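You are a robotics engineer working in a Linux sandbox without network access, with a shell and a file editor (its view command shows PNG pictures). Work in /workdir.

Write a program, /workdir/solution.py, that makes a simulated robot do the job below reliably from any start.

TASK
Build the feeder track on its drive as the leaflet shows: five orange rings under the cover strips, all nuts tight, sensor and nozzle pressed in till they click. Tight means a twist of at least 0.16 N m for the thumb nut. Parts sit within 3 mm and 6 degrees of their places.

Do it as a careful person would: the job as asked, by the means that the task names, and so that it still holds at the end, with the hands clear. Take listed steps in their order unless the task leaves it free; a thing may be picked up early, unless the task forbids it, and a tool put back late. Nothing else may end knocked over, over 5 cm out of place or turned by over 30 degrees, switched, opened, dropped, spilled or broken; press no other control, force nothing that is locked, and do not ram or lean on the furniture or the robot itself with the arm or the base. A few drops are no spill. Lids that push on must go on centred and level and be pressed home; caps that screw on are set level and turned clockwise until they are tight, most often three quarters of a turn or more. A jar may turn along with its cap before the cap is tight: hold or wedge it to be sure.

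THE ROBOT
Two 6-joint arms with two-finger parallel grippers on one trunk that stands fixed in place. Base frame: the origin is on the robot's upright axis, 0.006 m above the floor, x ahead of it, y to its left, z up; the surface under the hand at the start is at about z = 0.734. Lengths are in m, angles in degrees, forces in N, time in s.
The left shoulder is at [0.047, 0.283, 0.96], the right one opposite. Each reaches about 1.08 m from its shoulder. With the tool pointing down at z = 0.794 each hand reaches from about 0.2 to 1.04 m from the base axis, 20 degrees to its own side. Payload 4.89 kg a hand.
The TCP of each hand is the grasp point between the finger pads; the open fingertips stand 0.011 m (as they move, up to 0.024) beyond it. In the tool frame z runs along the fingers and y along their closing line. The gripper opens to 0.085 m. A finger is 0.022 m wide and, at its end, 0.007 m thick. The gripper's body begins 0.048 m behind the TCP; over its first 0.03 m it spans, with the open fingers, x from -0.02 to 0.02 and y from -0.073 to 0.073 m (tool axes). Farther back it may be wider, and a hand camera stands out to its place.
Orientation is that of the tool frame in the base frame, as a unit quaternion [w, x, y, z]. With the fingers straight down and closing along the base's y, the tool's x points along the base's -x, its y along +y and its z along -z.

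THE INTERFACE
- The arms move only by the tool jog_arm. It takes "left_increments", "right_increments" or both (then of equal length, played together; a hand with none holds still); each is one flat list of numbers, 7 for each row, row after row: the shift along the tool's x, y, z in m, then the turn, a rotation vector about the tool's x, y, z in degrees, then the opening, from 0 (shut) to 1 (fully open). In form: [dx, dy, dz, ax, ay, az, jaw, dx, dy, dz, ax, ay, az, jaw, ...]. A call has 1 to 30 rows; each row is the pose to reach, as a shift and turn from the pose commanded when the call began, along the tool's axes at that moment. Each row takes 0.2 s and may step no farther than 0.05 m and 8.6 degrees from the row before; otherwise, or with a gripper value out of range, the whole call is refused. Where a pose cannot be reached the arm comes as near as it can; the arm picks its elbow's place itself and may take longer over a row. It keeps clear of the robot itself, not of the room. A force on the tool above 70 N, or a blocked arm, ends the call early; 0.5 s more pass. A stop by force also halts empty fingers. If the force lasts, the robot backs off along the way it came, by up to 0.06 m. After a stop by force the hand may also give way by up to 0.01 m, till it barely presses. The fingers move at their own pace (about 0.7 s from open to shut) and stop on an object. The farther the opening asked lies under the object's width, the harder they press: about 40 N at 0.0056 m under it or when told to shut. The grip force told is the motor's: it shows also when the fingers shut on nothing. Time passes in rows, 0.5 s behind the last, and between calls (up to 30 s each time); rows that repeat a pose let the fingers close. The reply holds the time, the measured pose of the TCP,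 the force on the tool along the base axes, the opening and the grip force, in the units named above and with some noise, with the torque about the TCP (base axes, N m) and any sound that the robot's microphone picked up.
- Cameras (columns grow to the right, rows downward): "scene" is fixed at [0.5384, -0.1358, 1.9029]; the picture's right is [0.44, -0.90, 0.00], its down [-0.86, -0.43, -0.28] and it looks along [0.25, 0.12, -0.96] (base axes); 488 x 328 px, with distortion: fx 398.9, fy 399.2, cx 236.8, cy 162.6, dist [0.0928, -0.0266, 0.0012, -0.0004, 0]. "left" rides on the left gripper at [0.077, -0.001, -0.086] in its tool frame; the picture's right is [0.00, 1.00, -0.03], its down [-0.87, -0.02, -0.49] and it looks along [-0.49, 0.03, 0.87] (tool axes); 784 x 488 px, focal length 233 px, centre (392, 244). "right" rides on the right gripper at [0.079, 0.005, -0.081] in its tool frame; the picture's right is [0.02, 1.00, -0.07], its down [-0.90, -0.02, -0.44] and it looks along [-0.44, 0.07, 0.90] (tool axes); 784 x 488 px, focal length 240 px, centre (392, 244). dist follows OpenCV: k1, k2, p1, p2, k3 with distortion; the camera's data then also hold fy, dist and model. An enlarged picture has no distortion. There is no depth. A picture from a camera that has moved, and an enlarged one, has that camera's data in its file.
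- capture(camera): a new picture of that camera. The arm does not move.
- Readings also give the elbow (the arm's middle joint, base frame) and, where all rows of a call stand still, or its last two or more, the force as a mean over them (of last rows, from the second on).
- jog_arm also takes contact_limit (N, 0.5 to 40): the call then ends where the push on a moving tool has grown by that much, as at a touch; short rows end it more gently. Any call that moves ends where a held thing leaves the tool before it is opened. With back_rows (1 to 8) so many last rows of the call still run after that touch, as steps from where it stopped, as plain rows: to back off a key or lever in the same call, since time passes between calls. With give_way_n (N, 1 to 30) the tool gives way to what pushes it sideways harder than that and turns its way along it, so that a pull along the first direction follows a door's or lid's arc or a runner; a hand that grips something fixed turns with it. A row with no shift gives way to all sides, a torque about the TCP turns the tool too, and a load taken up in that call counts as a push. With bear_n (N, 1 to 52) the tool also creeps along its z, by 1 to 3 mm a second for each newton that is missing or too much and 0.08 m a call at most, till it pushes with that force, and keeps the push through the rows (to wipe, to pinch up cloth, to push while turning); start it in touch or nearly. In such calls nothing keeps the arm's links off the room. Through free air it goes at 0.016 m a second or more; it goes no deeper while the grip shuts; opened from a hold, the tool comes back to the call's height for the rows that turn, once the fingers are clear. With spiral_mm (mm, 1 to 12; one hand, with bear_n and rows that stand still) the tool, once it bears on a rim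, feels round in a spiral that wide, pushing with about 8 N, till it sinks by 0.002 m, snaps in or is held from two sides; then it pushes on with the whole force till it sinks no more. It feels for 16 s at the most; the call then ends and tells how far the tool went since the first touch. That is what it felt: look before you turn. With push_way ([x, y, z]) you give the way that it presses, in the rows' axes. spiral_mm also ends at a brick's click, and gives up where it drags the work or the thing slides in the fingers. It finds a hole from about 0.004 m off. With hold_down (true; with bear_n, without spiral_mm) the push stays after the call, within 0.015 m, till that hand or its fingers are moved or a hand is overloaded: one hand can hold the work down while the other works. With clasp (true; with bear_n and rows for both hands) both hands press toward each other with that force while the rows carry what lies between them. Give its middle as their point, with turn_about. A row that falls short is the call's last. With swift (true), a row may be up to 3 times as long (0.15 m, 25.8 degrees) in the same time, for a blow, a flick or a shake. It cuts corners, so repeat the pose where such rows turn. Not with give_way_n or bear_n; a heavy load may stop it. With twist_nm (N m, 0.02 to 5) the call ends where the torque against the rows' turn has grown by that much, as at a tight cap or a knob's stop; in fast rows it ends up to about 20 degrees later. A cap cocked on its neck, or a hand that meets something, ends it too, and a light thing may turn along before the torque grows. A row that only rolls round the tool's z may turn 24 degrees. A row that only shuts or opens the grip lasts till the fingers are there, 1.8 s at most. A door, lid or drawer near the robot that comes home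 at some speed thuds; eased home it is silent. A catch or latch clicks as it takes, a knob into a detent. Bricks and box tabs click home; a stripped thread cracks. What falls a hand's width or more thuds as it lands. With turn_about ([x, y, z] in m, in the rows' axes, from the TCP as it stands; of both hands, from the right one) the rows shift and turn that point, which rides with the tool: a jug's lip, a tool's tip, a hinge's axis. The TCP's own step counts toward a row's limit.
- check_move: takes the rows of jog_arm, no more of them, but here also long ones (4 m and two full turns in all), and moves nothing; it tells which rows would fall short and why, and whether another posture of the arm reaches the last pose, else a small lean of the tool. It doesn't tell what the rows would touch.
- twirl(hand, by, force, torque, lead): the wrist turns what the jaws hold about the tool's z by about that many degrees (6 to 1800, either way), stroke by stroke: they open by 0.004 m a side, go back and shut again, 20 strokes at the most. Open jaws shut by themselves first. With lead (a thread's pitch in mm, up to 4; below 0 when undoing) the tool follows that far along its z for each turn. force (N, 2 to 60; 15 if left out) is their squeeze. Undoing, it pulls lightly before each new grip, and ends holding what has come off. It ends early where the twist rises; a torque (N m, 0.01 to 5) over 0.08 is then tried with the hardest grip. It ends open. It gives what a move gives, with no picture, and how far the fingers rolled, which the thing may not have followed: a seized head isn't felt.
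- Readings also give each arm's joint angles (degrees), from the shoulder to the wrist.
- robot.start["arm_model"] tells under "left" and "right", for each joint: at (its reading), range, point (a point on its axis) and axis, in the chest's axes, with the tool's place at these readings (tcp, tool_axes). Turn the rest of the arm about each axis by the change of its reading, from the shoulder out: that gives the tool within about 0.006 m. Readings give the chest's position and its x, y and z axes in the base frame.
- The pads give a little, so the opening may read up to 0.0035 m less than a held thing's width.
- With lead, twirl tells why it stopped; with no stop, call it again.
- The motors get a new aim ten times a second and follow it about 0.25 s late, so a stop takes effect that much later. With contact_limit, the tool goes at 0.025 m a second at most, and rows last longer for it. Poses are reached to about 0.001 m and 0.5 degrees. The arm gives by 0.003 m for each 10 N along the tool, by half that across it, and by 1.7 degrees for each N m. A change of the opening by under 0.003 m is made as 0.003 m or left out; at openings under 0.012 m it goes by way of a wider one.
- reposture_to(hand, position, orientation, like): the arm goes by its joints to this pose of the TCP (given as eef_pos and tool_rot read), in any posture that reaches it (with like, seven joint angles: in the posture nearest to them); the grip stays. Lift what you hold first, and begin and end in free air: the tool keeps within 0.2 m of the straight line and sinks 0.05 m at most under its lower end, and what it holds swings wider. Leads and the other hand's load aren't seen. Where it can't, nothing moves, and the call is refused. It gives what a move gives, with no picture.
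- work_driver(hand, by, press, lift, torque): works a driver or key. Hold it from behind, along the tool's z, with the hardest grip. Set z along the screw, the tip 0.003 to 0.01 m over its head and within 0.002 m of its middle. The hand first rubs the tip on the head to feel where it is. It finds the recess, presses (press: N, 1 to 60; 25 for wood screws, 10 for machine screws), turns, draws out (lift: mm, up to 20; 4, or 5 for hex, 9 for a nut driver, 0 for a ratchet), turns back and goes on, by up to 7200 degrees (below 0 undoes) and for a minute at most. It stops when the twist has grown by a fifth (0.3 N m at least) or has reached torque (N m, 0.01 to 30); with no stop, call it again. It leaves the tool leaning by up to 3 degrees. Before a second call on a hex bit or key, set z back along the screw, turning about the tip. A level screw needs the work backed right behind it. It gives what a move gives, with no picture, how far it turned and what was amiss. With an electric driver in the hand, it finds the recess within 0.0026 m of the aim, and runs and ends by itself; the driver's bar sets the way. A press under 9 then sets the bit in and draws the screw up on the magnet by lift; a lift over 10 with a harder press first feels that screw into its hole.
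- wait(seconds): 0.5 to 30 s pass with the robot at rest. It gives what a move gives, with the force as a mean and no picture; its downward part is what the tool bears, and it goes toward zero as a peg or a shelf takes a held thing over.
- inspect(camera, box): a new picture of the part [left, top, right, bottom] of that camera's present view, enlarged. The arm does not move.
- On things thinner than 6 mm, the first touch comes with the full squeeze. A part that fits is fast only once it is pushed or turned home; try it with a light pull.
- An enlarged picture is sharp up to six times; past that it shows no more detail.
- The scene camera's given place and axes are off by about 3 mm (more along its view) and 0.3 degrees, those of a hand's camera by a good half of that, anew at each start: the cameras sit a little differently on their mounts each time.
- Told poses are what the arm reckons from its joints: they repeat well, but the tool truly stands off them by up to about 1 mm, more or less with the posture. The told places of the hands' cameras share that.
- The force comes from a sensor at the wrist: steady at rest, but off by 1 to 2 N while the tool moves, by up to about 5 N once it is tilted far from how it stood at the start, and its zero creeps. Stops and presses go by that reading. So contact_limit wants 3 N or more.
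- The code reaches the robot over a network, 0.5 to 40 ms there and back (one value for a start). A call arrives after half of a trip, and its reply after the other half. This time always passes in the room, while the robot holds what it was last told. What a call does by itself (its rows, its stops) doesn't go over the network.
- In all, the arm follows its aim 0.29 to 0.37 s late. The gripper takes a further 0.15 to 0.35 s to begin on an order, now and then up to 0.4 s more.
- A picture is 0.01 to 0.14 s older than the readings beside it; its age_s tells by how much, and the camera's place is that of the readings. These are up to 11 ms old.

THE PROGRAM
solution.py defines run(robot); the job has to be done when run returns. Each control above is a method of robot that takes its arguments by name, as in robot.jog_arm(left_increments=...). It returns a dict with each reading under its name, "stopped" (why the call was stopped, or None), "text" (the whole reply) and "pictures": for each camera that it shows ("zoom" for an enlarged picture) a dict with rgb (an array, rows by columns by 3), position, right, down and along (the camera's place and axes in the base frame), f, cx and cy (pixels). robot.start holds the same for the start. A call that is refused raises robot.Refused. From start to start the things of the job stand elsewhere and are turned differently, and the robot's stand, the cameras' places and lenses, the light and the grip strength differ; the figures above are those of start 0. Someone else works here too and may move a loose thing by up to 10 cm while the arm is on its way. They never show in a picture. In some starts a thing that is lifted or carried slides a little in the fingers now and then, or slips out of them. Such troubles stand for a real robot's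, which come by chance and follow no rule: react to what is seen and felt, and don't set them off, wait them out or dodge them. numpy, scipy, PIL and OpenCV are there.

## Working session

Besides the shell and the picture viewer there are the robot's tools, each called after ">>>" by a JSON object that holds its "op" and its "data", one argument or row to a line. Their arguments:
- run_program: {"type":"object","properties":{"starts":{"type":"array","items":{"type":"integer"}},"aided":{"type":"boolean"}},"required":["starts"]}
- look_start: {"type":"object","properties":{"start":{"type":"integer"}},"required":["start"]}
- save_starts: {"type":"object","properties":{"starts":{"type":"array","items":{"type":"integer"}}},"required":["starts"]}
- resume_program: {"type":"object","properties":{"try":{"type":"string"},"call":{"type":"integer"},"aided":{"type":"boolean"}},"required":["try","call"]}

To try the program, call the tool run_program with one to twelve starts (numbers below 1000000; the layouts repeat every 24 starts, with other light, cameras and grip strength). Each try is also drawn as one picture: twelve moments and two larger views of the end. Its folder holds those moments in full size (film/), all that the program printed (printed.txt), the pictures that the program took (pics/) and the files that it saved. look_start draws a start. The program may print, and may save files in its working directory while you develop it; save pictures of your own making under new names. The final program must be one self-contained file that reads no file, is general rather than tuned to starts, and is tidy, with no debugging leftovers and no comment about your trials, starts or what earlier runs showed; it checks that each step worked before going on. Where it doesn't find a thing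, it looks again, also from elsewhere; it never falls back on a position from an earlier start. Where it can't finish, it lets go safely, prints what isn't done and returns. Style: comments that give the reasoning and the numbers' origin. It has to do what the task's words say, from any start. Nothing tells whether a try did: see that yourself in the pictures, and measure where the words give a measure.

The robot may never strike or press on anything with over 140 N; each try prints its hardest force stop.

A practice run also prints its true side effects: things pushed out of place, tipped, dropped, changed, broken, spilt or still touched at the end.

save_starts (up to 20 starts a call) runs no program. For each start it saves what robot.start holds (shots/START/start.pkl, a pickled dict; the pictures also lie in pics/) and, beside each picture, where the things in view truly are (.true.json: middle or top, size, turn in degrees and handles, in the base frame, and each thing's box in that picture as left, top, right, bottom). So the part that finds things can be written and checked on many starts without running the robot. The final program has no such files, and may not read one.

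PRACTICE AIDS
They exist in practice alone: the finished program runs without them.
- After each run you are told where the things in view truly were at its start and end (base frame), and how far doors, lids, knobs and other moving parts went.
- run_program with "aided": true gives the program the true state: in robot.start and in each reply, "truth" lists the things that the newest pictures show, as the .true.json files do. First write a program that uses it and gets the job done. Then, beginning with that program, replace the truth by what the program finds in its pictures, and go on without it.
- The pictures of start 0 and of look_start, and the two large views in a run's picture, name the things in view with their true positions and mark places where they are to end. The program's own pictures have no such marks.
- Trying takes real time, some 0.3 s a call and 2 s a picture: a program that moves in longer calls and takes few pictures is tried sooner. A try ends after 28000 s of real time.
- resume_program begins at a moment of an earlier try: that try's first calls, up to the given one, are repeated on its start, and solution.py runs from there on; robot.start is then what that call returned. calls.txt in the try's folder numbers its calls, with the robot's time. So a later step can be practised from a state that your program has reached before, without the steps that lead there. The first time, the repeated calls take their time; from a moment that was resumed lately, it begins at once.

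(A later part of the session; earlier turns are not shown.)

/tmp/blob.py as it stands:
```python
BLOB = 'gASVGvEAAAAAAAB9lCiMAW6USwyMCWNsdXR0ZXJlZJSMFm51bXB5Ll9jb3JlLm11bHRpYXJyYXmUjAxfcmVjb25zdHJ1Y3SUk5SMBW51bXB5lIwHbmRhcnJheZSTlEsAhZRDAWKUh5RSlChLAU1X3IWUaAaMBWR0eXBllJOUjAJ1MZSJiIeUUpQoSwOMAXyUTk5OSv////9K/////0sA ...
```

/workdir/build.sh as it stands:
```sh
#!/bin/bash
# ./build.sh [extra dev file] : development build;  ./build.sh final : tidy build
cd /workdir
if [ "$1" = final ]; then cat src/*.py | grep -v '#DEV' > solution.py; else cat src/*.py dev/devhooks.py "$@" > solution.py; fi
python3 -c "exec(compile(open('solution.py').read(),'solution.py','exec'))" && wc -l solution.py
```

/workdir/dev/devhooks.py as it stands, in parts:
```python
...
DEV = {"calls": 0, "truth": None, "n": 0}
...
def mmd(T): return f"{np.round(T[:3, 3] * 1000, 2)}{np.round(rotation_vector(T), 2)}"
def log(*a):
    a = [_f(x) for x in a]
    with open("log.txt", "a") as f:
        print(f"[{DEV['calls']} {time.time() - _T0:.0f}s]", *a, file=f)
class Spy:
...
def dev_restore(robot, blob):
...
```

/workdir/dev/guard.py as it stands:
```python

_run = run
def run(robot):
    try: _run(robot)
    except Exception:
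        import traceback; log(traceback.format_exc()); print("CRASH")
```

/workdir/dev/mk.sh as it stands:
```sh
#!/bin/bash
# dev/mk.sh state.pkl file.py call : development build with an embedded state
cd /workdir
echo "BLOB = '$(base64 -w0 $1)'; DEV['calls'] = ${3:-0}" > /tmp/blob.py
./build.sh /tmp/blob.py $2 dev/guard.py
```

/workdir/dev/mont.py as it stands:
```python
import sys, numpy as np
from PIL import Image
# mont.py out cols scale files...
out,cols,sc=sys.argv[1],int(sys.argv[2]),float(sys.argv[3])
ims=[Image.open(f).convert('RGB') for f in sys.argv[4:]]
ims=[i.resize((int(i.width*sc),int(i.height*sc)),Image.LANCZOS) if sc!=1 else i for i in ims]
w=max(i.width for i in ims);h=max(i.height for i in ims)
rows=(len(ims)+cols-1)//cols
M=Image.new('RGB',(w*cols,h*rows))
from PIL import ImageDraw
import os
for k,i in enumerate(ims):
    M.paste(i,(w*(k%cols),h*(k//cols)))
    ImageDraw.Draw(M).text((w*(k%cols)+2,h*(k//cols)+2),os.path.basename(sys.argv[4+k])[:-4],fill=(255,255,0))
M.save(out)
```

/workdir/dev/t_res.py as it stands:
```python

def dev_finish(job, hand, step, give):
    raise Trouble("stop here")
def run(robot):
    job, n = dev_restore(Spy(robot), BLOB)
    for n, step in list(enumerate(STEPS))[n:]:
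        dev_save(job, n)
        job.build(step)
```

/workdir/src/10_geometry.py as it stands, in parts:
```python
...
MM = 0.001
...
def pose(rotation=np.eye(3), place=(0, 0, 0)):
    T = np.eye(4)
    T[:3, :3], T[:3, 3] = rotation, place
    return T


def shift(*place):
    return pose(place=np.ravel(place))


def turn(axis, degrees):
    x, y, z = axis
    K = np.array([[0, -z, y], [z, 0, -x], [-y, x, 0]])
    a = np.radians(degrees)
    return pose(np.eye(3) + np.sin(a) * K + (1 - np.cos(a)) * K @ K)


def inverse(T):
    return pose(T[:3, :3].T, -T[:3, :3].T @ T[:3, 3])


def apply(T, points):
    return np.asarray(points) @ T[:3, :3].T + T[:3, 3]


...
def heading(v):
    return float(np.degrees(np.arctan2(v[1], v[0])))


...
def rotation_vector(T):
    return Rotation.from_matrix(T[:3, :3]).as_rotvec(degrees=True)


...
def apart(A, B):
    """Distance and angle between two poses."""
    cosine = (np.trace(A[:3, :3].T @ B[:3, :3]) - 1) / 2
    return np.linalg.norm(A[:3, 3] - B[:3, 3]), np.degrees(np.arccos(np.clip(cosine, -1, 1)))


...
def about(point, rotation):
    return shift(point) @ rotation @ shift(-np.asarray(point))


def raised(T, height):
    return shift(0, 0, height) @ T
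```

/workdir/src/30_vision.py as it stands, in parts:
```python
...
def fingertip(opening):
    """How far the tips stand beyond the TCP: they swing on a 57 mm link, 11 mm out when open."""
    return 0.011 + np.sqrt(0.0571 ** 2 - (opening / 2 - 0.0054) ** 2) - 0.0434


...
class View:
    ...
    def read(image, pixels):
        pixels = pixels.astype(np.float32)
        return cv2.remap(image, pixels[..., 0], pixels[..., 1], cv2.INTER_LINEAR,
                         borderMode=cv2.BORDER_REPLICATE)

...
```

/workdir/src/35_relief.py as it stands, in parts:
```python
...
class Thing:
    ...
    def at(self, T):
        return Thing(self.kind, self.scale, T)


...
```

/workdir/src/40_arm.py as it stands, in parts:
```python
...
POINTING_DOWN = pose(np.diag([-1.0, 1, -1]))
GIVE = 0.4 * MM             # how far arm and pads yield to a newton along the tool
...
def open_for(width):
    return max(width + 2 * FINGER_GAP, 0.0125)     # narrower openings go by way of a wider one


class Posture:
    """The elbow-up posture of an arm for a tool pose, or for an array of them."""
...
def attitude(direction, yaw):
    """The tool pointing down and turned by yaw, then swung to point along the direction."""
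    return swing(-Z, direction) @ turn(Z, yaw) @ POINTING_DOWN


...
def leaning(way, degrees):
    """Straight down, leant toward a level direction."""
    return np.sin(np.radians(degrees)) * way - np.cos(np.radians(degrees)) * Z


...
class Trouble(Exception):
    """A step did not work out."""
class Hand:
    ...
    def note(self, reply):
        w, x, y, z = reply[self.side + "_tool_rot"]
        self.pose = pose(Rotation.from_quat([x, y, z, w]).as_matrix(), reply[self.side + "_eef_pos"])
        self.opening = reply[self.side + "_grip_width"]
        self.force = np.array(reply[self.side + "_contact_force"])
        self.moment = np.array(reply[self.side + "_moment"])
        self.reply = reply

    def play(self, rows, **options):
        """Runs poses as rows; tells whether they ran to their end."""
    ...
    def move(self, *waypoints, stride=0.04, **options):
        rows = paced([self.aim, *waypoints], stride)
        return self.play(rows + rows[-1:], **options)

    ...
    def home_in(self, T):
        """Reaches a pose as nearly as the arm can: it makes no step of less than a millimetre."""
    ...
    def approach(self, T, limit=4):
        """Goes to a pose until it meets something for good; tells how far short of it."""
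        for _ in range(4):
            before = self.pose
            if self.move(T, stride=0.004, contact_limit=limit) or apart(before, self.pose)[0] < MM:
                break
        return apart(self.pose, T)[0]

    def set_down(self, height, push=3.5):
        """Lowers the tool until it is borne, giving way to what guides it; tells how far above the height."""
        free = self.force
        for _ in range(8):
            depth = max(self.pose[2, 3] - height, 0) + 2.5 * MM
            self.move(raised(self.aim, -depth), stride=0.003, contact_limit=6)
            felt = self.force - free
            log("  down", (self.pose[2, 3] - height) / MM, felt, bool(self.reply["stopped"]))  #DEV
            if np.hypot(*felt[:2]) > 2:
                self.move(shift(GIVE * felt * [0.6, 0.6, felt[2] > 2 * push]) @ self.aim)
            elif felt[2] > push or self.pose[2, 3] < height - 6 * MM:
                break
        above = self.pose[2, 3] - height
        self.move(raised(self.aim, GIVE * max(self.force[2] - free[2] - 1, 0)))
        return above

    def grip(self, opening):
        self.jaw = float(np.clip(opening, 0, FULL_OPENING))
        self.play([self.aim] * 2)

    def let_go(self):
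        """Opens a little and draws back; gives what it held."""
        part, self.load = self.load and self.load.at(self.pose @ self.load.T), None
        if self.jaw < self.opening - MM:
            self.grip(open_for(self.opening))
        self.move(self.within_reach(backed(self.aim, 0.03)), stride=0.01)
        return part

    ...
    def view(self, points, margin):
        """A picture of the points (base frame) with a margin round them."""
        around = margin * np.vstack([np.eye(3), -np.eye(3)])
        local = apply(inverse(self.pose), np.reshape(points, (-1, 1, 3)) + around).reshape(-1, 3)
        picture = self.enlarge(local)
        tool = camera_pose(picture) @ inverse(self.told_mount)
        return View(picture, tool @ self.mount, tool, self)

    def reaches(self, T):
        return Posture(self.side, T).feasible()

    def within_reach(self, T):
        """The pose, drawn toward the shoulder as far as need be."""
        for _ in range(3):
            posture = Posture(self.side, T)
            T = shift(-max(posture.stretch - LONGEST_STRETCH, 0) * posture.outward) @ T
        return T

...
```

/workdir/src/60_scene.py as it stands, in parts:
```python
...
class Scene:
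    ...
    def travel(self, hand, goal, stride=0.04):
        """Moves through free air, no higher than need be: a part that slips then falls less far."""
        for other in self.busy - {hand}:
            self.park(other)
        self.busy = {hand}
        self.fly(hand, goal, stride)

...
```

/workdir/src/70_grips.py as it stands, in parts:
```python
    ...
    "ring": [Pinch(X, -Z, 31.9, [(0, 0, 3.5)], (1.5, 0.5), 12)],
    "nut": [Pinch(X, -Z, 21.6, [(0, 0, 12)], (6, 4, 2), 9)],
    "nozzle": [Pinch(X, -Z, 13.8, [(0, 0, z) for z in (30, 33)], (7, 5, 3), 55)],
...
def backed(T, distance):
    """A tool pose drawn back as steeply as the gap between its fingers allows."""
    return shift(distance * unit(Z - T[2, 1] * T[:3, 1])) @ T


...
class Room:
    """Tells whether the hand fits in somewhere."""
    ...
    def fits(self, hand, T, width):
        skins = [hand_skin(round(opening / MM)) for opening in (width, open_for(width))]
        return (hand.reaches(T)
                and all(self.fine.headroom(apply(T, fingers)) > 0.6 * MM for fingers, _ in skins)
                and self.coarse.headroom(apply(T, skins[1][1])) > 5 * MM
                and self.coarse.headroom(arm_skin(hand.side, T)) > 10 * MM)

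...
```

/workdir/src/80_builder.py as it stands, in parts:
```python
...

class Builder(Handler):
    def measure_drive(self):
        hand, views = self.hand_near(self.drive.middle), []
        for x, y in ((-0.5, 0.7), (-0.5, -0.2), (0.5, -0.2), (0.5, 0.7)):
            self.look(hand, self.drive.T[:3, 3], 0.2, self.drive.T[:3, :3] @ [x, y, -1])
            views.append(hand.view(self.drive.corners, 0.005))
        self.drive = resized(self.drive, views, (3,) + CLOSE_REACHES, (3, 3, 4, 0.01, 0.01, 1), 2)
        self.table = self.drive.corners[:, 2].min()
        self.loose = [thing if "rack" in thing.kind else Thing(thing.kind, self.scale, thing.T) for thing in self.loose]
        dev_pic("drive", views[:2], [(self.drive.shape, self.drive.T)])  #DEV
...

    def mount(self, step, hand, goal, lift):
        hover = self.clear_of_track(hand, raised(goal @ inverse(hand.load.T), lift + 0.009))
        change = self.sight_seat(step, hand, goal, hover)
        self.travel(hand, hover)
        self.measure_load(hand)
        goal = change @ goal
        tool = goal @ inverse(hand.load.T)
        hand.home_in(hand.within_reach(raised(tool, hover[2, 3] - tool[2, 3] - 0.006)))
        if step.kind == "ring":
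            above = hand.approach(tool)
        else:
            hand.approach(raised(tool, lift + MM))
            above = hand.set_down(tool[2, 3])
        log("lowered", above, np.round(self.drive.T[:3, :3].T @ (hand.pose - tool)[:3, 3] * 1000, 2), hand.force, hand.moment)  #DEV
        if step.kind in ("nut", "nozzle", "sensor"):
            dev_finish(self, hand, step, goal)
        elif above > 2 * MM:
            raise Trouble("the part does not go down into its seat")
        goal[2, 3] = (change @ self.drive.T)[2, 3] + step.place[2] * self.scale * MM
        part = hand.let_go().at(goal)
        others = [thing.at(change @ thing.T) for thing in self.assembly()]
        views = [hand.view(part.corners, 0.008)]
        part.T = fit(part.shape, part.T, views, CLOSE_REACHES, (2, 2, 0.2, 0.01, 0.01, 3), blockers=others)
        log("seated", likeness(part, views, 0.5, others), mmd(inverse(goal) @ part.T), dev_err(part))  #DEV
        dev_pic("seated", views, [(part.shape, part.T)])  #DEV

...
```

```bash
cd /workdir && cat runs/017_start1/log.txt | sed 's/^\[[0-9]* [0-9]*s\] //' | cut -c1-400
```

```text
roll 17.5444
back [-0.53 -0.47  0.09][ -0.03  -0.23 -80.09] [-0.3 -0.2 -0.2] [ 0.03 -0.04  0.01] 0.0281 
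shut [-0.12 -0.39 -0.  ][ -0.03  -0.23 -80.09] [-1.8  0.1  0.1] [ 0.08 -0.01  0.01] 0.0211 
turn [-0.4   0.22  0.49][ -0.64   0.18 100.32] [-2.4  1.9  3.5] [ 0.14 -0.09  0.02] 0.0211 
back [-0.16 -0.49  2.  ][  0.12   0.51 -80.57] [-0.3 -0.3 -0.4] [ 0.09 -0.04  0.  ] 0.0281 
shut [-0.17 -0.59  2.  ][  0.24   0.38 -80.57] [ 0.3 -0.4 -0.2] [ 0.06 -0.09 -0.01] 0.0211 
turn [-0.5   0.83  2.79][ 0.02  0.16 99.75] [1.8 3.1 2.9] [ 0.15 -0.11  0.  ] 0.0211 
back [ 0.11 -1.81  4.6 ][ -0.02   0.39 -80.  ] [ 0.  -0.3 -0.3] [0.06 0.01 0.  ] 0.0281 
shut [-0.19 -1.89  4.5 ][  0.23   0.38 -80.08] [ 1.3 -0.5  0.2] [ 0.02 -0.1   0.  ] 0.0211 
turn [-0.48  1.83  4.99][-0.5   0.17 99.66] [5.1 8.  2. ] [ 0.16 -0.23  0.  ] 0.0211 
back [ 0.76 -3.55  7.62][ -0.12   1.01 -79.99] [-0.1 -0.6  0. ] [ 0.09 -0.01  0.  ] 0.0281 
shut [ 0.26 -3.62  7.51][  0.     1.01 -79.99] [ 2.4 -0.8  0.2] [ 0.06 -0.08  0.01] 0.0211 
turn [-0.73  3.74  8.19][-0.24  0.03 99.66] [10.4 15.3  2.2] [ 0.34 -0.32  0.03] 0.0211 
Traceback (most recent call last):
  File "solution.py", line 1784, in run
    try: _run(robot)
         ~~~~^^^^^^^
  File "solution.py", line 1777, in run
    h.play([A @ turn(Z, 100 - 20 * k) for k in (1, 2, 3, 4, 5, 6, 7, 8, 9, 9)]); tell("back")
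    ~~~~~~^^^^^^^^^^^^^^^^^^^^^^^^^^^^^^^^^^^^^^^^^^^^^^^^^^^^^^^^^^^^^^^^^^^^^
  File "solution.py", line 775, in play
    self.note(self.robot.jog_arm(**{self.side + "_increments": numbers}, **options))
              ~~~~~~~~~~~~~~~~~~^^^^^^^^^^^^^^^^^^^^^^^^^^^^^^^^^^^^^^^^^^^^^^^^^^^
  File "solution.py", line 1702, in call
    out = getattr(s.r, name)(**kw)
Refused: row 1 steps farther than a row can; nothing moved
```

```bash
cd /workdir && tail -n 8 runs/017_start1/replies.txt | sed 's/right_//g; s/right joints allow.*\]//' | cut -c1-420
```

```text
398 jog_arm {} | time: 722.1; eef_pos: [0.8267, -0.0879, 0.8608]; tool_rot: [-0.01, -0.62, 0.784, 0.006]; contact_force: [0.0, -0.3, -0.3]; moment: [0.06, 0.01, 0.0]; grip_width: 0.0281; finger_force: 0.0; 
399 jog_arm {} | time: 723.6; eef_pos: [0.827, -0.088, 0.8609]; tool_rot: [-0.01, -0.621, 0.784, 0.004]; contact_force: [1.3, -0.5, 0.2]; mean force: [0.81, -0.36, -0.16]; moment: [0.02, -0.1, 0.0]; grip_width: 0.0211; finger_force: 39.9; 
400 jog_arm {'bear_n': 3, 'twist_nm': 0.12} | time: 727.2; eef_pos: [0.8275, -0.0843, 0.8604]; tool_rot: [-0.007, 0.783, 0.623, -0.003]; contact_force: [5.1, 8.0, 2.0]; moment: [0.16, -0.23, 0.0]; grip_width: 0.0211; finger_force: 39.2; 
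401 jog_arm {} | time: 728.9; eef_pos: [0.8276, -0.0843, 0.8603]; tool_rot: [-0.005, 0.783, 0.622, -0.003]; contact_force: [-0.6, -0.4, -0.3]; mean force: [-0.38, -0.08, -0.13]; moment: [0.07, -0.09, -0.02]; grip_width: 0.0281; finger_force: 0.1; 
402 jog_arm {} | time: 731.5; eef_pos: [0.8259, -0.0896, 0.8578]; tool_rot: [-0.015, -0.62, 0.784, 0.007]; contact_force: [-0.1, -0.6, 0.0]; moment: [0.09, -0.01, 0.0]; grip_width: 0.0281; finger_force: 0.0; 
403 jog_arm {} | time: 733.4; eef_pos: [0.8264, -0.0897, 0.8579]; tool_rot: [-0.015, -0.62, 0.784, 0.006]; contact_force: [2.4, -0.8, 0.2]; mean force: [1.14, -0.58, 0.0]; moment: [0.06, -0.08, 0.01]; grip_width: 0.0211; finger_force: 40.1; 
404 jog_arm {'bear_n': 3, 'twist_nm': 0.12} | time: 737.9; eef_pos: [0.8278, -0.0824, 0.8572]; tool_rot: [-0.006, 0.783, 0.623, -0.005]; contact_force: [10.4, 15.3, 2.2]; moment: [0.34, -0.32, 0.03]; grip_width: 0.0211; finger_force: 39.6; 
405 jog_arm {} | time: 739.7; eef_pos: [0.8279, -0.0823, 0.8572]; tool_rot: [-0.006, 0.783, 0.622, -0.006]; contact_force: [-0.5, -0.6, -0.3]; mean force: [-0.32, -0.61, -0.12]; moment: [0.08, -0.08, -0.02]; grip_width: 0.0281; finger_force: 0.1; 
```

```bash
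cd /workdir && cat > dev/t_nut.py <<'E'

def run(robot):
    job, n = dev_restore(Spy(robot), BLOB); h = job.hands[1]; h.jaw = 0
    T0 = h.pose
    def tell(tag):
        log(tag, mmd(inverse(T0) @ h.pose), h.force, h.moment[2], h.opening, h.reply["text"].split("]]")[-1][:400].replace("\n", " "))
    for k in range(3):
        h.note(h.robot.twirl(hand="right", by=1800, force=15, torque=0.22, lead=1.25)); tell("twirl")
        if h.reply["stopped"]: break
    log([k for k in h.reply if "left" not in k])
    h.aim = h.pose
    h.grip(0); tell("shut")
    for k in range(16):
        h.play([h.aim @ turn(Z, 1 if k < 6 else 3 if k < 12 else 8)] * 2); tell("more")
    h.let_go()
E
dev/mk.sh runs/016_start1/state_12.pkl dev/t_nut.py 386
```

```text
1779 solution.py
```

>>> {"op": "resume_program", "data": {
  "try": "016_start1",
  "call": 386,
  "aided": true
}}

```text
start 1: the program ran to its end; ended at 883 s after 22 calls; force stops 0; side effects: none; picture: runs/018_start1/film.png
truly, at the start (base frame, m): track bed middle [0.888, 0.224, 0.753], turned -106.0 degrees; guide rail middle [0.815, 0.231, 0.754], turned -103.0 degrees; cover strip middle [0.68, 0.066, 0.743], turned -163.0 degrees; guide rail middle [0.744, 0.223, 0.754], turned -77.0 degrees; cover strip middle [0.6, 0.273, 0.745], turned -120.0 degrees; stop block middle [0.709, -0.266, 0.749], turned 140.0 degrees; air block middle [0.821, -0.383, 0.749], turned 35.0 degrees; trial ring middle [0.785, -0.245, 0.752], turned 88.0 degrees; trial ring middle [0.784, -0.293, 0.752], turned 71.0 degrees; trial ring middle [0.777, -0.344, 0.752], turned -92.0 degrees; trial ring middle [0.771, -0.39, 0.752], turned 78.0 degrees; trial ring middle [0.766, -0.436, 0.752], turned -78.0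 degrees; queue sensor middle [0.946, -0.061, 0.742], turned -48.0 degrees; blast nozzle middle [0.67, -0.211, 0.742], turned 96.0 degrees; thumb nut middle [0.916, -0.153, 0.742], turned -147.0 degrees; thumb nut middle [0.966, -0.335, 0.742], turned 32.0 degrees
truly, at the end (base frame, m): track bed middle [0.807, -0.037, 0.814], turned 87.0 degrees; guide rail middle [0.829, -0.038, 0.822], turned 87.0 degrees; cover strip middle [0.827, -0.038, 0.835], turned 87.0 degrees; guide rail middle [0.784, -0.036, 0.822], turned 87.0 degrees; cover strip middle [0.787, -0.036, 0.835], turned -93.0 degrees; stop block middle [0.802, -0.128, 0.824], turned -93.0 degrees; air block middle [0.812, 0.054, 0.824], turned 87.0 degrees; trial ring middle [0.803, -0.101, 0.821], turned 88.0 degrees; trial ring middle [0.805, -0.069, 0.821], turned 68.0 degrees; trial ring middle [0.807, -0.036, 0.821], turned -92.0 degrees; trial ring middle [0.808, -0.004, 0.821], turned 77.0 degrees; trial ring middle [0.811, 0.028, 0.821], turned -84.0 degrees; queue sensor middle [0.946, -0.061, 0.742], turned -48.0 degrees; blast nozzle middle [0.67, -0.211, 0.742], turned 96.0 degrees; thumb nut middle [0.827, -0.086, 0.837], turned 135.0 degrees; thumb nut middle [0.966, -0.335, 0.742], turned 32.0 degrees
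```

```bash
cd /workdir && cat runs/018_start1/log.txt | cut -c1-500
```

```text
[387 34s] twirl [-0.43  0.32  2.59][ -0.31  -0.11 129.65] [-0.4  0.  -0.5] -0.03 0.0319  fingers rolled: 1030.0 strokes: 7
[388 73s] twirl [-0.27  0.11  4.2 ][ -0.88   0.2  130.  ] [-0.1  0.3 -0.2] -0.01 0.0319  fingers rolled: 900.0 strokes: 6
[389 120s] twirl [-0.17  0.11  4.4 ][-0.27 -0.56 -9.51] [-0.3  0.4 -0.2] -0.02 0.0319  fingers rolled: 202.0 strokes: 4 stopped: the twist at the wrist rose to the torque asked for
[389 120s] ['stopped', 'text', 'time', 'right_eef_pos', 'right_tool_rot', 'right_contact_force', 'right_mean force', 'right_moment', 'right_grip_width', 'right_finger_force', 'right_joint angles', 'right_elbow', 'chest position', 'chest axes', 'fingers rolled', 'strokes', 'truth', 'pictures']
[390 123s] shut [-0.17  0.11  4.4 ][-0.27 -0.56 -9.63] [ 0.3  1.4 -0.3] 0.08 0.0211 
[391 128s] more [-0.07  0.1   4.4 ][-0.28 -0.45 -8.94] [-0.6  0.2  0. ] 0.12 0.0211 
[392 132s] more [-0.07  0.1   4.4 ][-0.17 -0.45 -7.91] [-0.3  0.5 -0.7] 0.15 0.0211 
[393 136s] more [-0.07  0.1   4.4 ][-0.18 -0.57 -6.76] [-0.4  0.3 -0.3] 0.19 0.0211 
[394 140s] more [-0.07  0.1   4.4 ][-0.31 -0.56 -5.96] [-0.8 -0.7  0.2] 0.09 0.0211 
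[395 144s] more [-0.07  0.1   4.4 ][-0.31 -0.56 -5.04] [-0.3 -0.9  0.1] 0.13 0.0211 
[396 148s] more [-0.07  0.1   4.4 ][-0.21 -0.57 -3.67] [-0.5 -0.9  0. ] 0.14 0.0211 
[397 151s] more [-0.07  0.1   4.4 ][-0.35 -0.56 -0.92] [-0.4  0.6 -0.3] 0.16 0.0211 
[398 155s] more [0.03 0.1  4.4 ][-0.38 -0.56  1.95] [-0.3  0.4 -0.6] 0.21 0.0211 
[399 159s] more [0.03 0.1  4.4 ][-0.41 -0.56  5.16] [ 0.3  0.2 -0.2] 0.24 0.0211 
[400 163s] more [0.03 0.1  4.4 ][-0.32 -0.56  8.04] [-1.1 -0.7  0.6] 0.13 0.0211 
[401 166s] more [0.03 0.1  4.4 ][-0.46 -0.56 11.15] [ 0.6  0.  -0.2] 0.16 0.0211 
[402 170s] more [0.02 0.1  4.5 ][-0.49 -0.55 14.05] [-0.3  0.4 -0.6] 0.14 0.0211 
[403 173s] more [0.03 0.2  4.5 ][-0.56 -0.54 22.22] [ 0.2  0.3 -0.7] 0.16 0.0211 
[404 177s] more [0.14 0.29 4.5 ][-0.52 -0.41 30.14] [ 1.4  0.6 -0.5] 0.2 0.0211 
[405 181s] more [0.14 0.39 4.5 ][-0.59 -0.39 38.  ] [ 0.8  0.6 -0.1] 0.22 0.0211 
[406 184s] more [0.14 0.39 4.5 ][-0.66 -0.37 46.22] [-0.4  0.1  0. ] 0.14 0.0211 
```

```bash
cd /workdir && cat > dev/t_nut.py <<'E'

def run(robot):
    job, n = dev_restore(Spy(robot), BLOB); h = job.hands[1]; h.jaw = 0
    T0 = h.pose
    def nut(tr):
        tr = tr["things"] if isinstance(tr, dict) else tr
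        return [(t["centre"][2], t["yaw"], {k: v for k, v in t.items() if k not in ("name", "centre", "size", "yaw", "box", "camera")}) for t in tr or [] if t["name"] == "thumb nut" and t["centre"][2] > 0.8][:1]
    def tell(tag):
        e = inverse(T0) @ h.pose
        log(tag, round(e[2, 3] / MM, 1), round(rotation_vector(e)[2], 1), h.force, h.moment[2], nut(h.reply.get("truth")), h.reply["text"].split("]]")[-1][:100].replace("\n", " "))
    h.view(apply(h.pose, [0, 0, 0.02]), 0.025); log(nut(DEV["truth"]))
    h.grip(0.028)
    h.play([h.aim @ turn(Z, -20 * k) for k in range(1, 5)]); tell("back")
    z = h.pose[2, 3]
    for stroke in range(12):
        h.grip(0)
        done = h.play([raised(h.aim, -min(k, 3) * 0.5 * MM) @ turn(Z, 8 * k) for k in range(1, 24)], twist_nm=0.08); tell("turn")
        if not done: break
        A = raised(T0, h.pose[2, 3] - z)
        h.grip(0.028)
        h.play([A @ turn(Z, 100 - 20 * k) for k in (0, 1, 2, 3, 4, 5, 6, 7, 8, 9, 9)])
    h.view(apply(h.pose, [0, 0, 0.02]), 0.025); log(nut(DEV["truth"]))
    for lim in (0.15, 0.2, 0.25, 0.3, 0.35, 0.45, 0.6):
        h.grip(0.028); h.move(h.aim @ turn(Z, -10)); h.grip(0); tell("shut")
        h.play([h.aim @ turn(Z, 1.5 * k) for k in range(1, 21)], twist_nm=max(lim - h.moment[2], 0.03)); tell(lim)
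    h.view(apply(h.pose, [0, 0, 0.02]), 0.025); log(nut(DEV["truth"]))
    h.let_go()
E
dev/mk.sh runs/016_start1/state_12.pkl dev/t_nut.py 386
```

```text
1791 solution.py
```

>>> {"op": "resume_program", "data": {
  "try": "016_start1",
  "call": 386,
  "aided": true
}}

```text
start 1: the program ran to its end; ended at 919 s after 81 calls; force stops 0; side effects: the hand isn't clear of tk nut; picture: runs/019_start1/film.png
truly, at the start (base frame, m): track bed middle [0.888, 0.224, 0.753], turned -106.0 degrees; guide rail middle [0.815, 0.231, 0.754], turned -103.0 degrees; cover strip middle [0.68, 0.066, 0.743], turned -163.0 degrees; guide rail middle [0.744, 0.223, 0.754], turned -77.0 degrees; cover strip middle [0.6, 0.273, 0.745], turned -120.0 degrees; stop block middle [0.709, -0.266, 0.749], turned 140.0 degrees; air block middle [0.821, -0.383, 0.749], turned 35.0 degrees; trial ring middle [0.785, -0.245, 0.752], turned 88.0 degrees; trial ring middle [0.784, -0.293, 0.752], turned 71.0 degrees; trial ring middle [0.777, -0.344, 0.752], turned -92.0 degrees; trial ring middle [0.771, -0.39, 0.752], turned 78.0 degrees; trial ring middle [0.766, -0.436, 0.752], turned -78.0 degrees; queue sensor middle [0.946, -0.061, 0.742], turned -48.0 degrees; blast nozzle middle [0.67, -0.211, 0.742], turned 96.0 degrees; thumb nut middle [0.916, -0.153, 0.742], turned -147.0 degrees; thumb nut middle [0.966, -0.335, 0.742], turned 32.0 degrees
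truly, at the end (base frame, m): track bed middle [0.807, -0.037, 0.814], turned 87.0 degrees; guide rail middle [0.829, -0.038, 0.822], turned 87.0 degrees; cover strip middle [0.827, -0.038, 0.835], turned 87.0 degrees; guide rail middle [0.784, -0.036, 0.822], turned 87.0 degrees; cover strip middle [0.787, -0.036, 0.835], turned -93.0 degrees; stop block middle [0.802, -0.128, 0.824], turned -93.0 degrees; air block middle [0.812, 0.054, 0.824], turned 87.0 degrees; trial ring middle [0.803, -0.101, 0.821], turned 88.0 degrees; trial ring middle [0.805, -0.069, 0.821], turned 68.0 degrees; trial ring middle [0.807, -0.036, 0.821], turned -92.0 degrees; trial ring middle [0.808, -0.004, 0.821], turned 77.0 degrees; trial ring middle [0.811, 0.028, 0.821], turned -84.0 degrees; queue sensor middle [0.946, -0.061, 0.742], turned -48.0 degrees; blast nozzle middle [0.67, -0.211, 0.742], turned 96.0 degrees; thumb nut middle [0.827, -0.086, 0.837], turned 129.0 degrees; thumb nut middle [0.966, -0.335, 0.742], turned 32.0 degrees
```

```bash
cd /workdir && cat runs/019_start1/log.txt | cut -c1-250
```

```text
[387 1s] [[0.842, 121.0, {'tilt': 0, 'foot_top_z': [0.834, 0.85]}]]
[389 2s] back -0.2 -80.1 [-0.3 -0.3 -0.2] 0.0 [[0.842, 121.0, {'tilt': 0, 'foot_top_z': [0.834, 0.85]}]] 
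[391 7s] turn 0.4 104.1 [-1.9  2.4  1.1] 0.01 [[0.842, -63.0, {'tilt': 0, 'foot_top_z': [0.833, 0.85]}]] 
[395 15s] turn 1.5 103.9 [-1.   2.8  2.5] 0.02 [[0.841, 114.0, {'tilt': 0, 'foot_top_z': [0.833, 0.849]}]] 
[399 23s] turn 2.3 104.2 [-2.1  2.7  2.2] 0.0 [[0.841, -70.0, {'tilt': 0, 'foot_top_z': [0.832, 0.849]}]] 
[403 31s] turn 2.8 103.9 [-0.3  0.5  2.9] 0.01 [[0.84, 107.0, {'tilt': 0, 'foot_top_z': [0.832, 0.849]}]] 
[407 37s] turn 3.8 104.1 [-0.5  2.3  2.5] 0.02 [[0.84, -77.0, {'tilt': 0, 'foot_top_z': [0.832, 0.848]}]] 
[411 45s] turn 4.6 104.2 [-1.9  2.3  1.9] 0.0 [[0.84, 98.0, {'tilt': 0, 'foot_top_z': [0.831, 0.848]}]] 
[415 53s] turn 5.6 104.2 [-1.2 -0.5  2.1] 0.01 [[0.839, -87.0, {'tilt': 0, 'foot_top_z': [0.831, 0.847]}]] 
[419 62s] turn 6.5 104.1 [-1.6  2.5  1.9] -0.01 [[0.839, 89.0, {'tilt': 0, 'foot_top_z': [0.83, 0.847]}]] 
[423 71s] turn 7.2 104.1 [-1.3 -0.7  2.4] 0.0 [[0.838, -95.0, {'tilt': 0, 'foot_top_z': [0.83, 0.847]}]] 
[427 82s] turn 8.4 103.9 [-0.9 -0.7  2.6] 0.0 [[0.838, 82.0, {'tilt': 0, 'foot_top_z': [0.83, 0.846]}]] 
[431 91s] turn 9.6 104.1 [-0.5  0.4  2.4] 0.01 [[0.838, -102.0, {'tilt': 0, 'foot_top_z': [0.829, 0.846]}]] 
[435 100s] turn 10.3 0.3 [0.6 1.3 0.5] -0.08 [[0.837, 177.0, {'tilt': 0, 'foot_top_z': [0.829, 0.846]}]]  stopped in row 11 (right hand): the torque grew by the amount asked; the commanded pose is now the 
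[436 101s] [[0.837, 177.0, {'tilt': 0, 'foot_top_z': [0.829, 0.846]}]]
[439 107s] shut 10.2 -10.0 [-0.8  0.5 -0.6] 0.01 [[0.837, 177.0, {'tilt': 0, 'foot_top_z': [0.829, 0.846]}]] 
[440 126s] 0.15 10.3 8.6 [ 0.5  1.1 -0.1] -0.12 [[0.837, 159.0, {'tilt': 0, 'foot_top_z': [0.829, 0.846]}]]  stopped in row 14 (right hand): the torque grew by the amount asked; the commanded pose is now the 
[443 132s] shut 10.2 -1.7 [-0.9  0.2  0. ] -0.03 [[0.837, 159.0, {'tilt': 0, 'foot_top_z': [0.829, 0.846]}]] 
[444 149s] 0.2 10.3 10.8 [-0.9  0.2  0. ] -0.15 [[0.837, 147.0, {'tilt': 0, 'foot_top_z': [0.829, 0.846]}]]  stopped in row 10 (right hand): the torque grew by the amount asked; the commanded pose is now the 
[447 155s] shut 10.1 0.6 [-1.2 -1.1  0.1] -0.05 [[0.837, 147.0, {'tilt': 0, 'foot_top_z': [0.829, 0.846]}]] 
[448 172s] 0.25 10.2 19.0 [-0.5 -0.1 -0.4] -0.25 [[0.837, 141.0, {'tilt': 0, 'foot_top_z': [0.829, 0.846]}]]  stopped in row 15 (right hand): the torque grew by the amount asked; the commanded pose is now the 
[451 178s] shut 10.1 8.7 [-0.4 -0.8  0.2] -0.06 [[0.837, 141.0, {'tilt': 0, 'foot_top_z': [0.829, 0.846]}]] 
[452 200s] 0.3 10.1 38.0 [-0.1  0.1 -0.3] 0.17 [[0.837, 137.0, {'tilt': 0, 'foot_top_z': [0.829, 0.846]}]] 
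[455 206s] shut 10.1 28.6 [0.6 0.5 0.1] 0.01 [[0.837, 137.0, {'tilt': 0, 'foot_top_z': [0.829, 0.846]}]] 
[456 225s] 0.35 10.4 58.3 [-0.4 -0.6 -0.4] 0.15 [[0.837, 134.0, {'tilt': 0, 'foot_top_z': [0.829, 0.846]}]] 
[459 231s] shut 10.4 48.6 [ 0.6  0.  -0.4] 0.05 [[0.837, 134.0, {'tilt': 0, 'foot_top_z': [0.829, 0.846]}]] 
[460 254s] 0.45 10.5 78.2 [-0.9 -0.2 -0.4] 0.15 [[0.837, 131.0, {'tilt': 0, 'foot_top_z': [0.829, 0.846]}]] 
[463 263s] shut 10.0 68.5 [ 2.5  0.9 -0.5] -0.01 [[0.837, 131.0, {'tilt': 0, 'foot_top_z': [0.829, 0.846]}]] 
[464 281s] 0.6 10.5 98.0 [ 3.2  0.  -0.5] 0.19 [[0.837, 129.0, {'tilt': 0, 'foot_top_z': [0.829, 0.846]}]] 
[465 282s] [[0.837, 129.0, {'tilt': 0, 'foot_top_z': [0.829, 0.846]}]]
```

```bash
cd /workdir && grep -h "stopped in" runs/019_start1/replies.txt | sed 's/.*stopped in/stopped in/' | head -1; python3 - <<'E'
s=open('src/40_arm.py').read()
a=s.index("    def set_down("); b=s.index("    def grip(")
s=s[:a]+'''    def set_down(self, height):
        """Lowers the tool until it is borne, giving way to what guides it; tells how far above the height."""
        free = self.force
        for _ in range(8):
            before = self.pose[2, 3]
            self.move(raised(self.aim, min(height - before, 0) - 2.5 * MM), stride=0.003, contact_limit=6)
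            felt = self.force - free
            log("  down", (self.pose[2, 3] - height) / MM, felt, bool(self.reply["stopped"]))  #DEV
            if np.hypot(*felt[:2]) > 2:
                self.move(shift(GIVE * felt * [0.6, 0.6, 0.5]) @ self.aim)
            elif felt[2] > 3.5 or before - self.pose[2, 3] < 0.4 * MM or self.pose[2, 3] < height - 6 * MM:
                break
        return self.pose[2, 3] - height

'''+s[b:]
s=s.replace('''        self.move(self.within_reach(backed(self.aim, 0.03)), stride=0.01)
        return part''','''        self.play([self.within_reach(backed(self.aim, mm * MM)) for mm in (5, 12, 22, 30, 34, 34)])
        return part''')
open('src/40_arm.py','w').write(s)

s=open('src/70_grips.py').read()
s=s.replace('[(0, 0, 12)], (6, 4, 2), 9)','[(0, 0, 12)], (6, 4, 2), 50)')
open('src/70_grips.py','w').write(s)

s=open('src/80_builder.py').read()
s=s.replace('''        if step.kind in ("nut", "nozzle", "sensor"):
            dev_finish(self, hand, step, goal)
        elif above > 2 * MM:
''','''        if above > (lift - 3 * MM if step.kind in ("nut", "nozzle", "sensor") else 2.5 * MM):
''')
s=s.replace('''        part = hand.let_go().at(goal)
''','''        part = hand.let_go().at(goal)
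        if step.kind == "nut":
            hand = self.tighten(part, hand)
        elif step.guide:
            hand = self.press_home(part, hand, above)
''')
s=s.replace('''    def mount(self, step''','''    def poses_over(self, point, hand, lean, width, room):
        """The longest run of poses, 6 degrees apart and clockwise, with the fingertips at the point."""
        outward = Posture(hand.side, shift(point) @ POINTING_DOWN).outward
        middle = attitude(leaning(outward, lean), heading(outward)) @ shift(0, 0, -fingertip(width))
        poses = [shift(point) @ turn(Z, -degrees) @ middle for degrees in range(-162, 163, 6)]
        runs = itertools.groupby(poses, lambda T: room.fits(hand, T, width) and hand.reaches(raised(T, 0.012)))
        return max((list(run) for fits, run in runs if fits), key=len, default=[])

    def tighten(self, nut, hand):
        """Runs a nut down its stud and tightens it, stroke by stroke; gives the hand that did it.

        Where no arm reaches the stud upright, the leaning hand swings round it."""
        width, room = nut.shape.size[0], Room(self)
        options = [(self.poses_over(apply(nut.T, Z * (4.5 + 0.1 * lean) * MM), other, lean, width, room), other, lean)
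                   for lean in (0, 8, 14, 20, 28) for other in self.hands]
        stroke, hand, lean = max(options, key=lambda o: min(len(o[0]), 40) - 0.3 * o[2] + 5 * (o[1] is hand))
        log("stroke", len(stroke) * 6, hand.side, lean)  #DEV
        if len(stroke) < 5:
            raise Trouble("no hand can turn the nut")
        rows = stroke if lean else stroke[::3]      # a plain roll may go three times as fast
        back = [raised(T, 1.2 * MM) for T in rows[::-1]]    # so each stroke bears down with 3 N
        hand.jaw = open_for(width)
        self.travel(hand, hand.within_reach(raised(back[-1], 0.035)))
        hand.home_in(hand.within_reach(raised(back[-1], 0.024)))
        if hand.approach(back[-1]) > 2 * MM:
            raise Trouble("the fingers do not get round the nut")
        # Six turns bring it down onto the strip. There the pads slip before the thread can suffer.
        for _ in range(int(10 * 60 / len(stroke))):
            free = hand.moment[2]
            hand.grip(0)
            if abs(hand.opening - width) > 2 * MM:
                raise Trouble("the nut is not on its stud")
            hand.play(rows, twist_nm=SAFE_TWIST)
            twist = abs(hand.moment[2] - free)
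            log("  stroke", twist, hand.force, hand.reply["stopped"])  #DEV
            hand.grip(open_for(width))
            hand.play(back[np.argmin([apart(T, hand.aim)[1] for T in back]):] + back[-1:])
            if twist > TIGHT / 2:
                break
        # A slow stroke makes it as tight as the grip allows, and proves the twist on its way.
        slow = [about(nut.middle, turn(Z, -degrees)) @ rows[0] for degrees in range(0, min(6 * len(stroke) - 6, 58), 2)]
        for _ in range(3):
            free = hand.moment[2]
            hand.grip(0)
            hand.play(slow, twist_nm=max(1.15 * TIGHT - (hand.moment[2] - free), 0.05))
            is_tight = "torque" in (hand.reply["stopped"] or "")
            log("  proof", is_tight, apart(hand.pose, rows[0])[1], hand.moment[2] - free)  #DEV
            hand.play(slow[np.argmin([apart(T, hand.aim)[1] for T in slow]):], twist_nm=SAFE_TWIST + TIGHT)
            log("  after", hand.moment[2] - free, hand.reply["stopped"])  #DEV
            hand.grip(open_for(width))
            if is_tight:
                hand.let_go()
                return hand
            hand.move(back[-1])
        raise Trouble("the nut does not get tight")

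    def press_home(self, part, hand, above):
        """Presses on a part's top with the shut fingers until it clicks; gives the hand that did it."""
        top, room = apply(part.T, Z * part.shape.high[2]), Room(self)
        for lean, hand in itertools.product(range(0, 31, 2), sorted(self.hands, key=lambda other: other is not hand)):
            poses = self.poses_over(top, hand, lean, 0, room)
            if poses:
                break
        else:
            raise Trouble("no hand can press on the part")
        home = poses[len(poses) // 2]
        hand.jaw = 0
        self.loose.append(part.at(raised(part.T, above)))
        self.travel(hand, hand.within_reach(raised(home, above + 0.015)))
        self.loose.pop()
        hand.home_in(hand.within_reach(raised(home, above + 0.005)))
        hand.approach(home)
        log("touch", (hand.pose - home)[:3, 3] * 1000)  #DEV
        for push in (10, 20, 30, 40, 50):
            hand.play([hand.aim] * 8, bear_n=push, push_way=list(-hand.aim[2, :3]))
            log("press", push, (hand.pose - home)[:3, 3] * 1000, hand.force, hand.opening, hand.reply["text"].split("]]")[-1].replace("\\n", " "), [k for k in hand.reply if "left" not in k and "right" not in k])  #DEV
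        hand.move(raised(hand.aim, 0.03))
        hand.let_go()
        return hand

    def mount(self, step''')
s=s.replace('''class Builder(Handler):
''','''TIGHT = 0.16        # N m, as the task asks
SAFE_TWIST = 0.35   # the shut pads slip on a nut at about 0.27 N m; a stronger grip stops here


class Builder(Handler):
''')
open('src/80_builder.py','w').write(s)
E
dev/mk.sh runs/016_start1/state_12.pkl dev/t_res.py 359
```

```text
stopped in row 11 (right hand): the torque grew by the amount asked; the commanded pose is now the measured one
1856 solution.py
```

>>> {"op": "resume_program", "data": {
  "try": "016_start1",
  "call": 359,
  "aided": true
}}

```text
start 1: the program ran to its end; ended at 1428 s after 325 calls; force stops 0; side effects: none; picture: runs/020_start1/film.png
truly, at the start (base frame, m): track bed middle [0.888, 0.224, 0.753], turned -106.0 degrees; guide rail middle [0.815, 0.231, 0.754], turned -103.0 degrees; cover strip middle [0.68, 0.066, 0.743], turned -163.0 degrees; guide rail middle [0.744, 0.223, 0.754], turned -77.0 degrees; cover strip middle [0.6, 0.273, 0.745], turned -120.0 degrees; stop block middle [0.709, -0.266, 0.749], turned 140.0 degrees; air block middle [0.821, -0.383, 0.749], turned 35.0 degrees; trial ring middle [0.785, -0.245, 0.752], turned 88.0 degrees; trial ring middle [0.784, -0.293, 0.752], turned 71.0 degrees; trial ring middle [0.777, -0.344, 0.752], turned -92.0 degrees; trial ring middle [0.771, -0.39, 0.752], turned 78.0 degrees; trial ring middle [0.766, -0.436, 0.752], turned -78.0 degrees; queue sensor middle [0.946, -0.061, 0.742], turned -48.0 degrees; blast nozzle middle [0.67, -0.211, 0.742], turned 96.0 degrees; thumb nut middle [0.916, -0.153, 0.742], turned -147.0 degrees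; thumb nut middle [0.966, -0.335, 0.742], turned 32.0 degrees
truly, at the end (base frame, m): track bed middle [0.807, -0.037, 0.814], turned 87.0 degrees; guide rail middle [0.829, -0.038, 0.822], turned 87.0 degrees; cover strip middle [0.827, -0.038, 0.835], turned 87.0 degrees; guide rail middle [0.784, -0.036, 0.822], turned 87.0 degrees; cover strip middle [0.787, -0.036, 0.835], turned -93.0 degrees; stop block middle [0.802, -0.128, 0.824], turned -93.0 degrees; air block middle [0.812, 0.054, 0.824], turned 87.0 degrees; trial ring middle [0.803, -0.101, 0.821], turned 88.0 degrees; trial ring middle [0.805, -0.069, 0.821], turned 68.0 degrees; trial ring middle [0.807, -0.036, 0.821], turned -92.0 degrees; trial ring middle [0.808, -0.004, 0.821], turned 77.0 degrees; trial ring middle [0.811, 0.028, 0.821], turned -84.0 degrees; queue sensor middle [0.802, -0.128, 0.846], turned 177.0 degrees; blast nozzle middle [0.812, 0.054, 0.844], turned 147.0 degrees; thumb nut middle [0.827, -0.086, 0.837], turned 130.0 degrees; thumb nut middle [0.782, -0.084, 0.837], turned -50.0 degrees
```

```bash
cd /workdir && cat runs/020_start1/log.txt | grep -v "gripped\|hover\|track\|  stroke 0.0[0-3] " | cut -c1-210 
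```

```text
[359 155s] === step 12 thumb nut 1 resume at call 359
[364 161s] examine nut 0.832 [ 0.56  0.28 -0.44][ 0.21 -0.34 -0.  ] err [-0.3  0.   0.9] tilt 0
[364 161s] plan right True 0.775 0.0 0.0019
[376 174s] load 0.7793 [-0.05  0.03 -0.09] [ 0.0167 -1.0151  0.0002] err [-0.5  0.1  0.5] tilt 0
[379 177s]   down 4.8016 [0.1 0.1 0.1] True
[380 178s]   down 4.8016 [ 0.6  0.9 -0.4] True
[380 178s] lowered 0.0048 [-0.44  0.14  4.8 ] [ 0.6  0.5 -0.3] [-0.08 -0.04 -0.02]
[382 180s] stroke 330 right 0
[402 214s]   stroke 0.0 [0.4 0.4 2.6] None
[414 250s]   stroke 0.16 [-0.6 -0.1 -0.3] None
[418 262s]   proof True 1.0003 -0.22
[419 285s]   after 0.18 None
[422 290s] seated 0.8038 [-0.21  0.54  0.03][-0.  0. -0.] err [-0.1 -0.3  1. ] tilt 0
[422 290s] === step 13 thumb nut 2 resume at call 422
[426 294s] examine nut 0.857 [1.03 0.83 0.75][ 1.31 -0.8  -0.05] (far)
[426 294s] plan left True 0.0005 0.0 0.0019
[439 310s] load 0.7837 [ 0.18  0.03 -0.02] [ 0.0846 -1.1684  0.0016] (far)
[442 313s]   down 5.4242 [0.9 0.2 0.8] True
[443 314s]   down 5.4242 [0.3 0.4 1. ] True
[443 314s] lowered 0.0054 [0.1  0.1  5.42] [0.6 1.8 1.3] [-0.24  0.01  0.05]
[445 316s] stroke 330 left 0
[474 379s]   stroke 0.21 [-0.3  1.6  0.7] None
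[478 392s]   proof True 1.7949 -0.28
[479 418s]   after 0.24 None
[482 422s] seated 0.7919 [0.44 0.13 0.03][ 0.  0. -0.] (far)
[482 422s] === step 14 thumb nut 3 resume at call 482
[487 428s] examine nut 0.8396 [1.02 0.42 0.43][ 0.02 -1.16 -0.01] err [0.7 0.1 0.6] tilt 0
[487 429s] plan right True 2.2123 0.0 0.0019
[499 443s] load 0.775 [ 0.01  0.02 -0.1 ] [ 0.0913 -0.8801  0.0012] err [-0.4  0.4  0.8] tilt 1
[502 446s]   down 4.8125 [0.  0.  1.1] True
[503 448s]   down 4.8125 [ 0.2 -0.3  1.3] True
[503 448s] lowered 0.0048 [-0.2   0.31  4.81] [ 0.3 -0.4  1. ] [ 0.13 -0.04 -0.01]
[505 449s] stroke 330 right 0
[514 466s]   stroke 0.0 [-0.3  0.7 -0.5] None
[526 491s]   stroke 0.05 [-0.1  0.4  0.3] None
[530 498s]   stroke 0.0 [ 0.1  0.3 -0.6] None
[534 516s]   stroke 0.2 [ 0.2  0.3 -0.8] None
[538 527s]   proof True 0.654 -0.24
[539 550s]   after 0.12 None
[542 554s] seated 0.8095 [-0.1   0.6   0.03][-0.  0. -0.] err [0.3 0.3 0.7] tilt 0
[542 554s] === step 15 thumb nut 4 resume at call 542
[548 562s] examine nut 0.8531 [0.23 0.52 0.25][-0.21 -0.45 -0.12] (far)
[548 562s] plan right True 0.0005 0.0 0.0019
[560 576s] load 0.7666 [-0.43  0.05 -0.27] [ 0.2544 -1.0097  0.0037] (far)
[564 580s]   down 5.3869 [0.8 0.3 0.8] True
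[565 581s]   down 5.3869 [0.3 0.2 1.3] True
[565 581s] lowered 0.0054 [-0.17  0.17  5.39] [0.4 0.3 0.6] [ 0.01  0.   -0.01]
[567 583s] stroke 330 right 0
[584 612s]   stroke 0.0 [0.6 0.  2.3] None
[596 649s]   stroke 0.21 [0.3 0.  0. ] None
[600 663s]   proof True 0.5792 -0.19
[601 689s]   after 0.19 None
[604 693s] seated 0.8046 [-0.53  0.11  0.04][-0.  0. -0.] (far)
[604 693s] === step 16 nozzle resume at call 604
[610 702s] examine nozzle 0.7802 [-0.42  1.58  0.04][ 0.71  1.93 -0.11] err [-0.7 -0.   0.4] tilt 93
[610 705s] plan right True 65.9471 48.1929 44.9985
[620 728s] block 0.7822 [ 0.27 -0.13 -0.07][-0.    0.    0.56]
[622 739s] load 0.8353 [-0.56  0.23  0.03] [-0.3161 -0.1947  0.3148] err [-0.4  0.5  0.4] tilt 1
[627 769s]   down 8.5211 [ 0.5  0.4 -0.2] True
[628 774s]   down 5.4211 [0.9 0.2 0.2] True
[629 780s]   down 5.4211 [0.4 0.7 1. ] True
[629 780s] lowered 0.0054 [-0.09  0.43  5.42] [ 1.1  0.3 -0.4] [0.18 0.   0.02]
[638 799s] touch [ 0.4128 -0.29    5.2019]
[639 809s] press 10 [0.7128 0.41   4.8019] [-0.8 -0.2  9.7] 0.0  ['stopped', 'text', 'time', 'chest position', 'chest axes', 'truth', 'pictures']
[640 821s] press 20 [ 0.2128 -0.09    3.2019] [-0.5 -0.8 19.7] 0.0  ['stopped', 'text', 'time', 'chest position', 'chest axes', 'truth', 'pictures']
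[641 834s] press 30 [ 0.1128 -0.19   -0.9981] [-2.8 -1.8 30.1] 0.0  heard: snap ['stopped', 'text', 'time', 'chest position', 'chest axes', 'heard', 'truth', 'pictures']
[642 847s] press 40 [ 0.1128 -0.09   -1.0981] [-4.2 -2.3 40.3] 0.0  ['stopped', 'text', 'time', 'chest position', 'chest axes', 'truth', 'pictures']
[643 859s] press 50 [ 0.0128 -0.09   -1.1981] [-4.9 -3.2 50.3] 0.0  ['stopped', 'text', 'time', 'chest position', 'chest axes', 'truth', 'pictures']
[646 870s] seated 0.488 [ 0.04 -0.79  0.02][-0.  0.  0.] err [-0.2  0.3  0.5] tilt 0
[646 870s] === step 17 sensor resume at call 646
[650 877s] examine sensor 0.7805 [ 0.02 -1.36 -0.28][-3.88 -0.86  0.09] err [-0.9 -0.1  0.4] tilt 94
[650 882s] plan right True 67.8087 36.4264 54.9981
[662 902s] block 0.8596 [ 0.28 -0.15 -0.07][-0.   -0.    1.05]
[664 904s] load 0.833 [ 0.41 -0.    0.06] [ 0.0818  1.377  -0.1223] err [-0.1 -0.2  0.2] tilt 3
[667 910s]   down 11.8444 [ 0.3 -0.3 -0.5] True
[668 916s]   down 1.5444 [ 0.  -0.6  1. ] True
[669 922s]   down 1.3444 [-0.1 -0.3  1.5] True
[669 922s] lowered 0.0013 [0.05 0.31 1.34] [ 0.2 -0.1  0.8] [0.13 0.03 0.  ]
[676 934s] touch [-0.1373 -0.0664  0.87  ]
[677 945s] press 10 [0.0627 0.0336 0.67  ] [-1.1  0.2  9.2] 0.0  ['stopped', 'text', 'time', 'chest position', 'chest axes', 'truth', 'pictures']
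[678 956s] press 20 [ 0.1627 -0.3664 -0.53  ] [-3.2 -0.9 19.1] 0.0  heard: snap ['stopped', 'text', 'time', 'chest position', 'chest axes', 'heard', 'truth', 'pictures']
[679 966s] press 30 [ 0.1627 -0.4664 -0.53  ] [-5.7 -1.4 30. ] 0.0  ['stopped', 'text', 'time', 'chest position', 'chest axes', 'truth', 'pictures']
[680 976s] press 40 [ 0.1627 -0.4664 -0.63  ] [-7.6 -2.4 39.3] 0.0  ['stopped', 'text', 'time', 'chest position', 'chest axes', 'truth', 'pictures']
[681 985s] press 50 [ 0.1627 -0.4664 -0.63  ] [-10.2  -3.3  50.3] 0.0  ['stopped', 'text', 'time', 'chest position', 'chest axes', 'truth', 'pictures']
[684 991s] seated 0.7686 [-0.6  -0.11  0.02][-0.  0. -0.] err [0.2 0.  0.2] tilt 0
```

```bash
cd /workdir/runs/020_start1 && ls film; python3 ../../dev/mont.py /tmp/a.png 2 0.8 d0622_load.jpg d0646_seated.jpg d0684_seated.jpg $(ls film/* | tail -1)
```

```text
00_366s.png
01_407s.png
02_479s.png
03_536s.png
04_599s.png
05_701s.png
06_782s.png
07_920s.png
08_1024s.png
09_1136s.png
10_1329s.png
11_1428s.png
```

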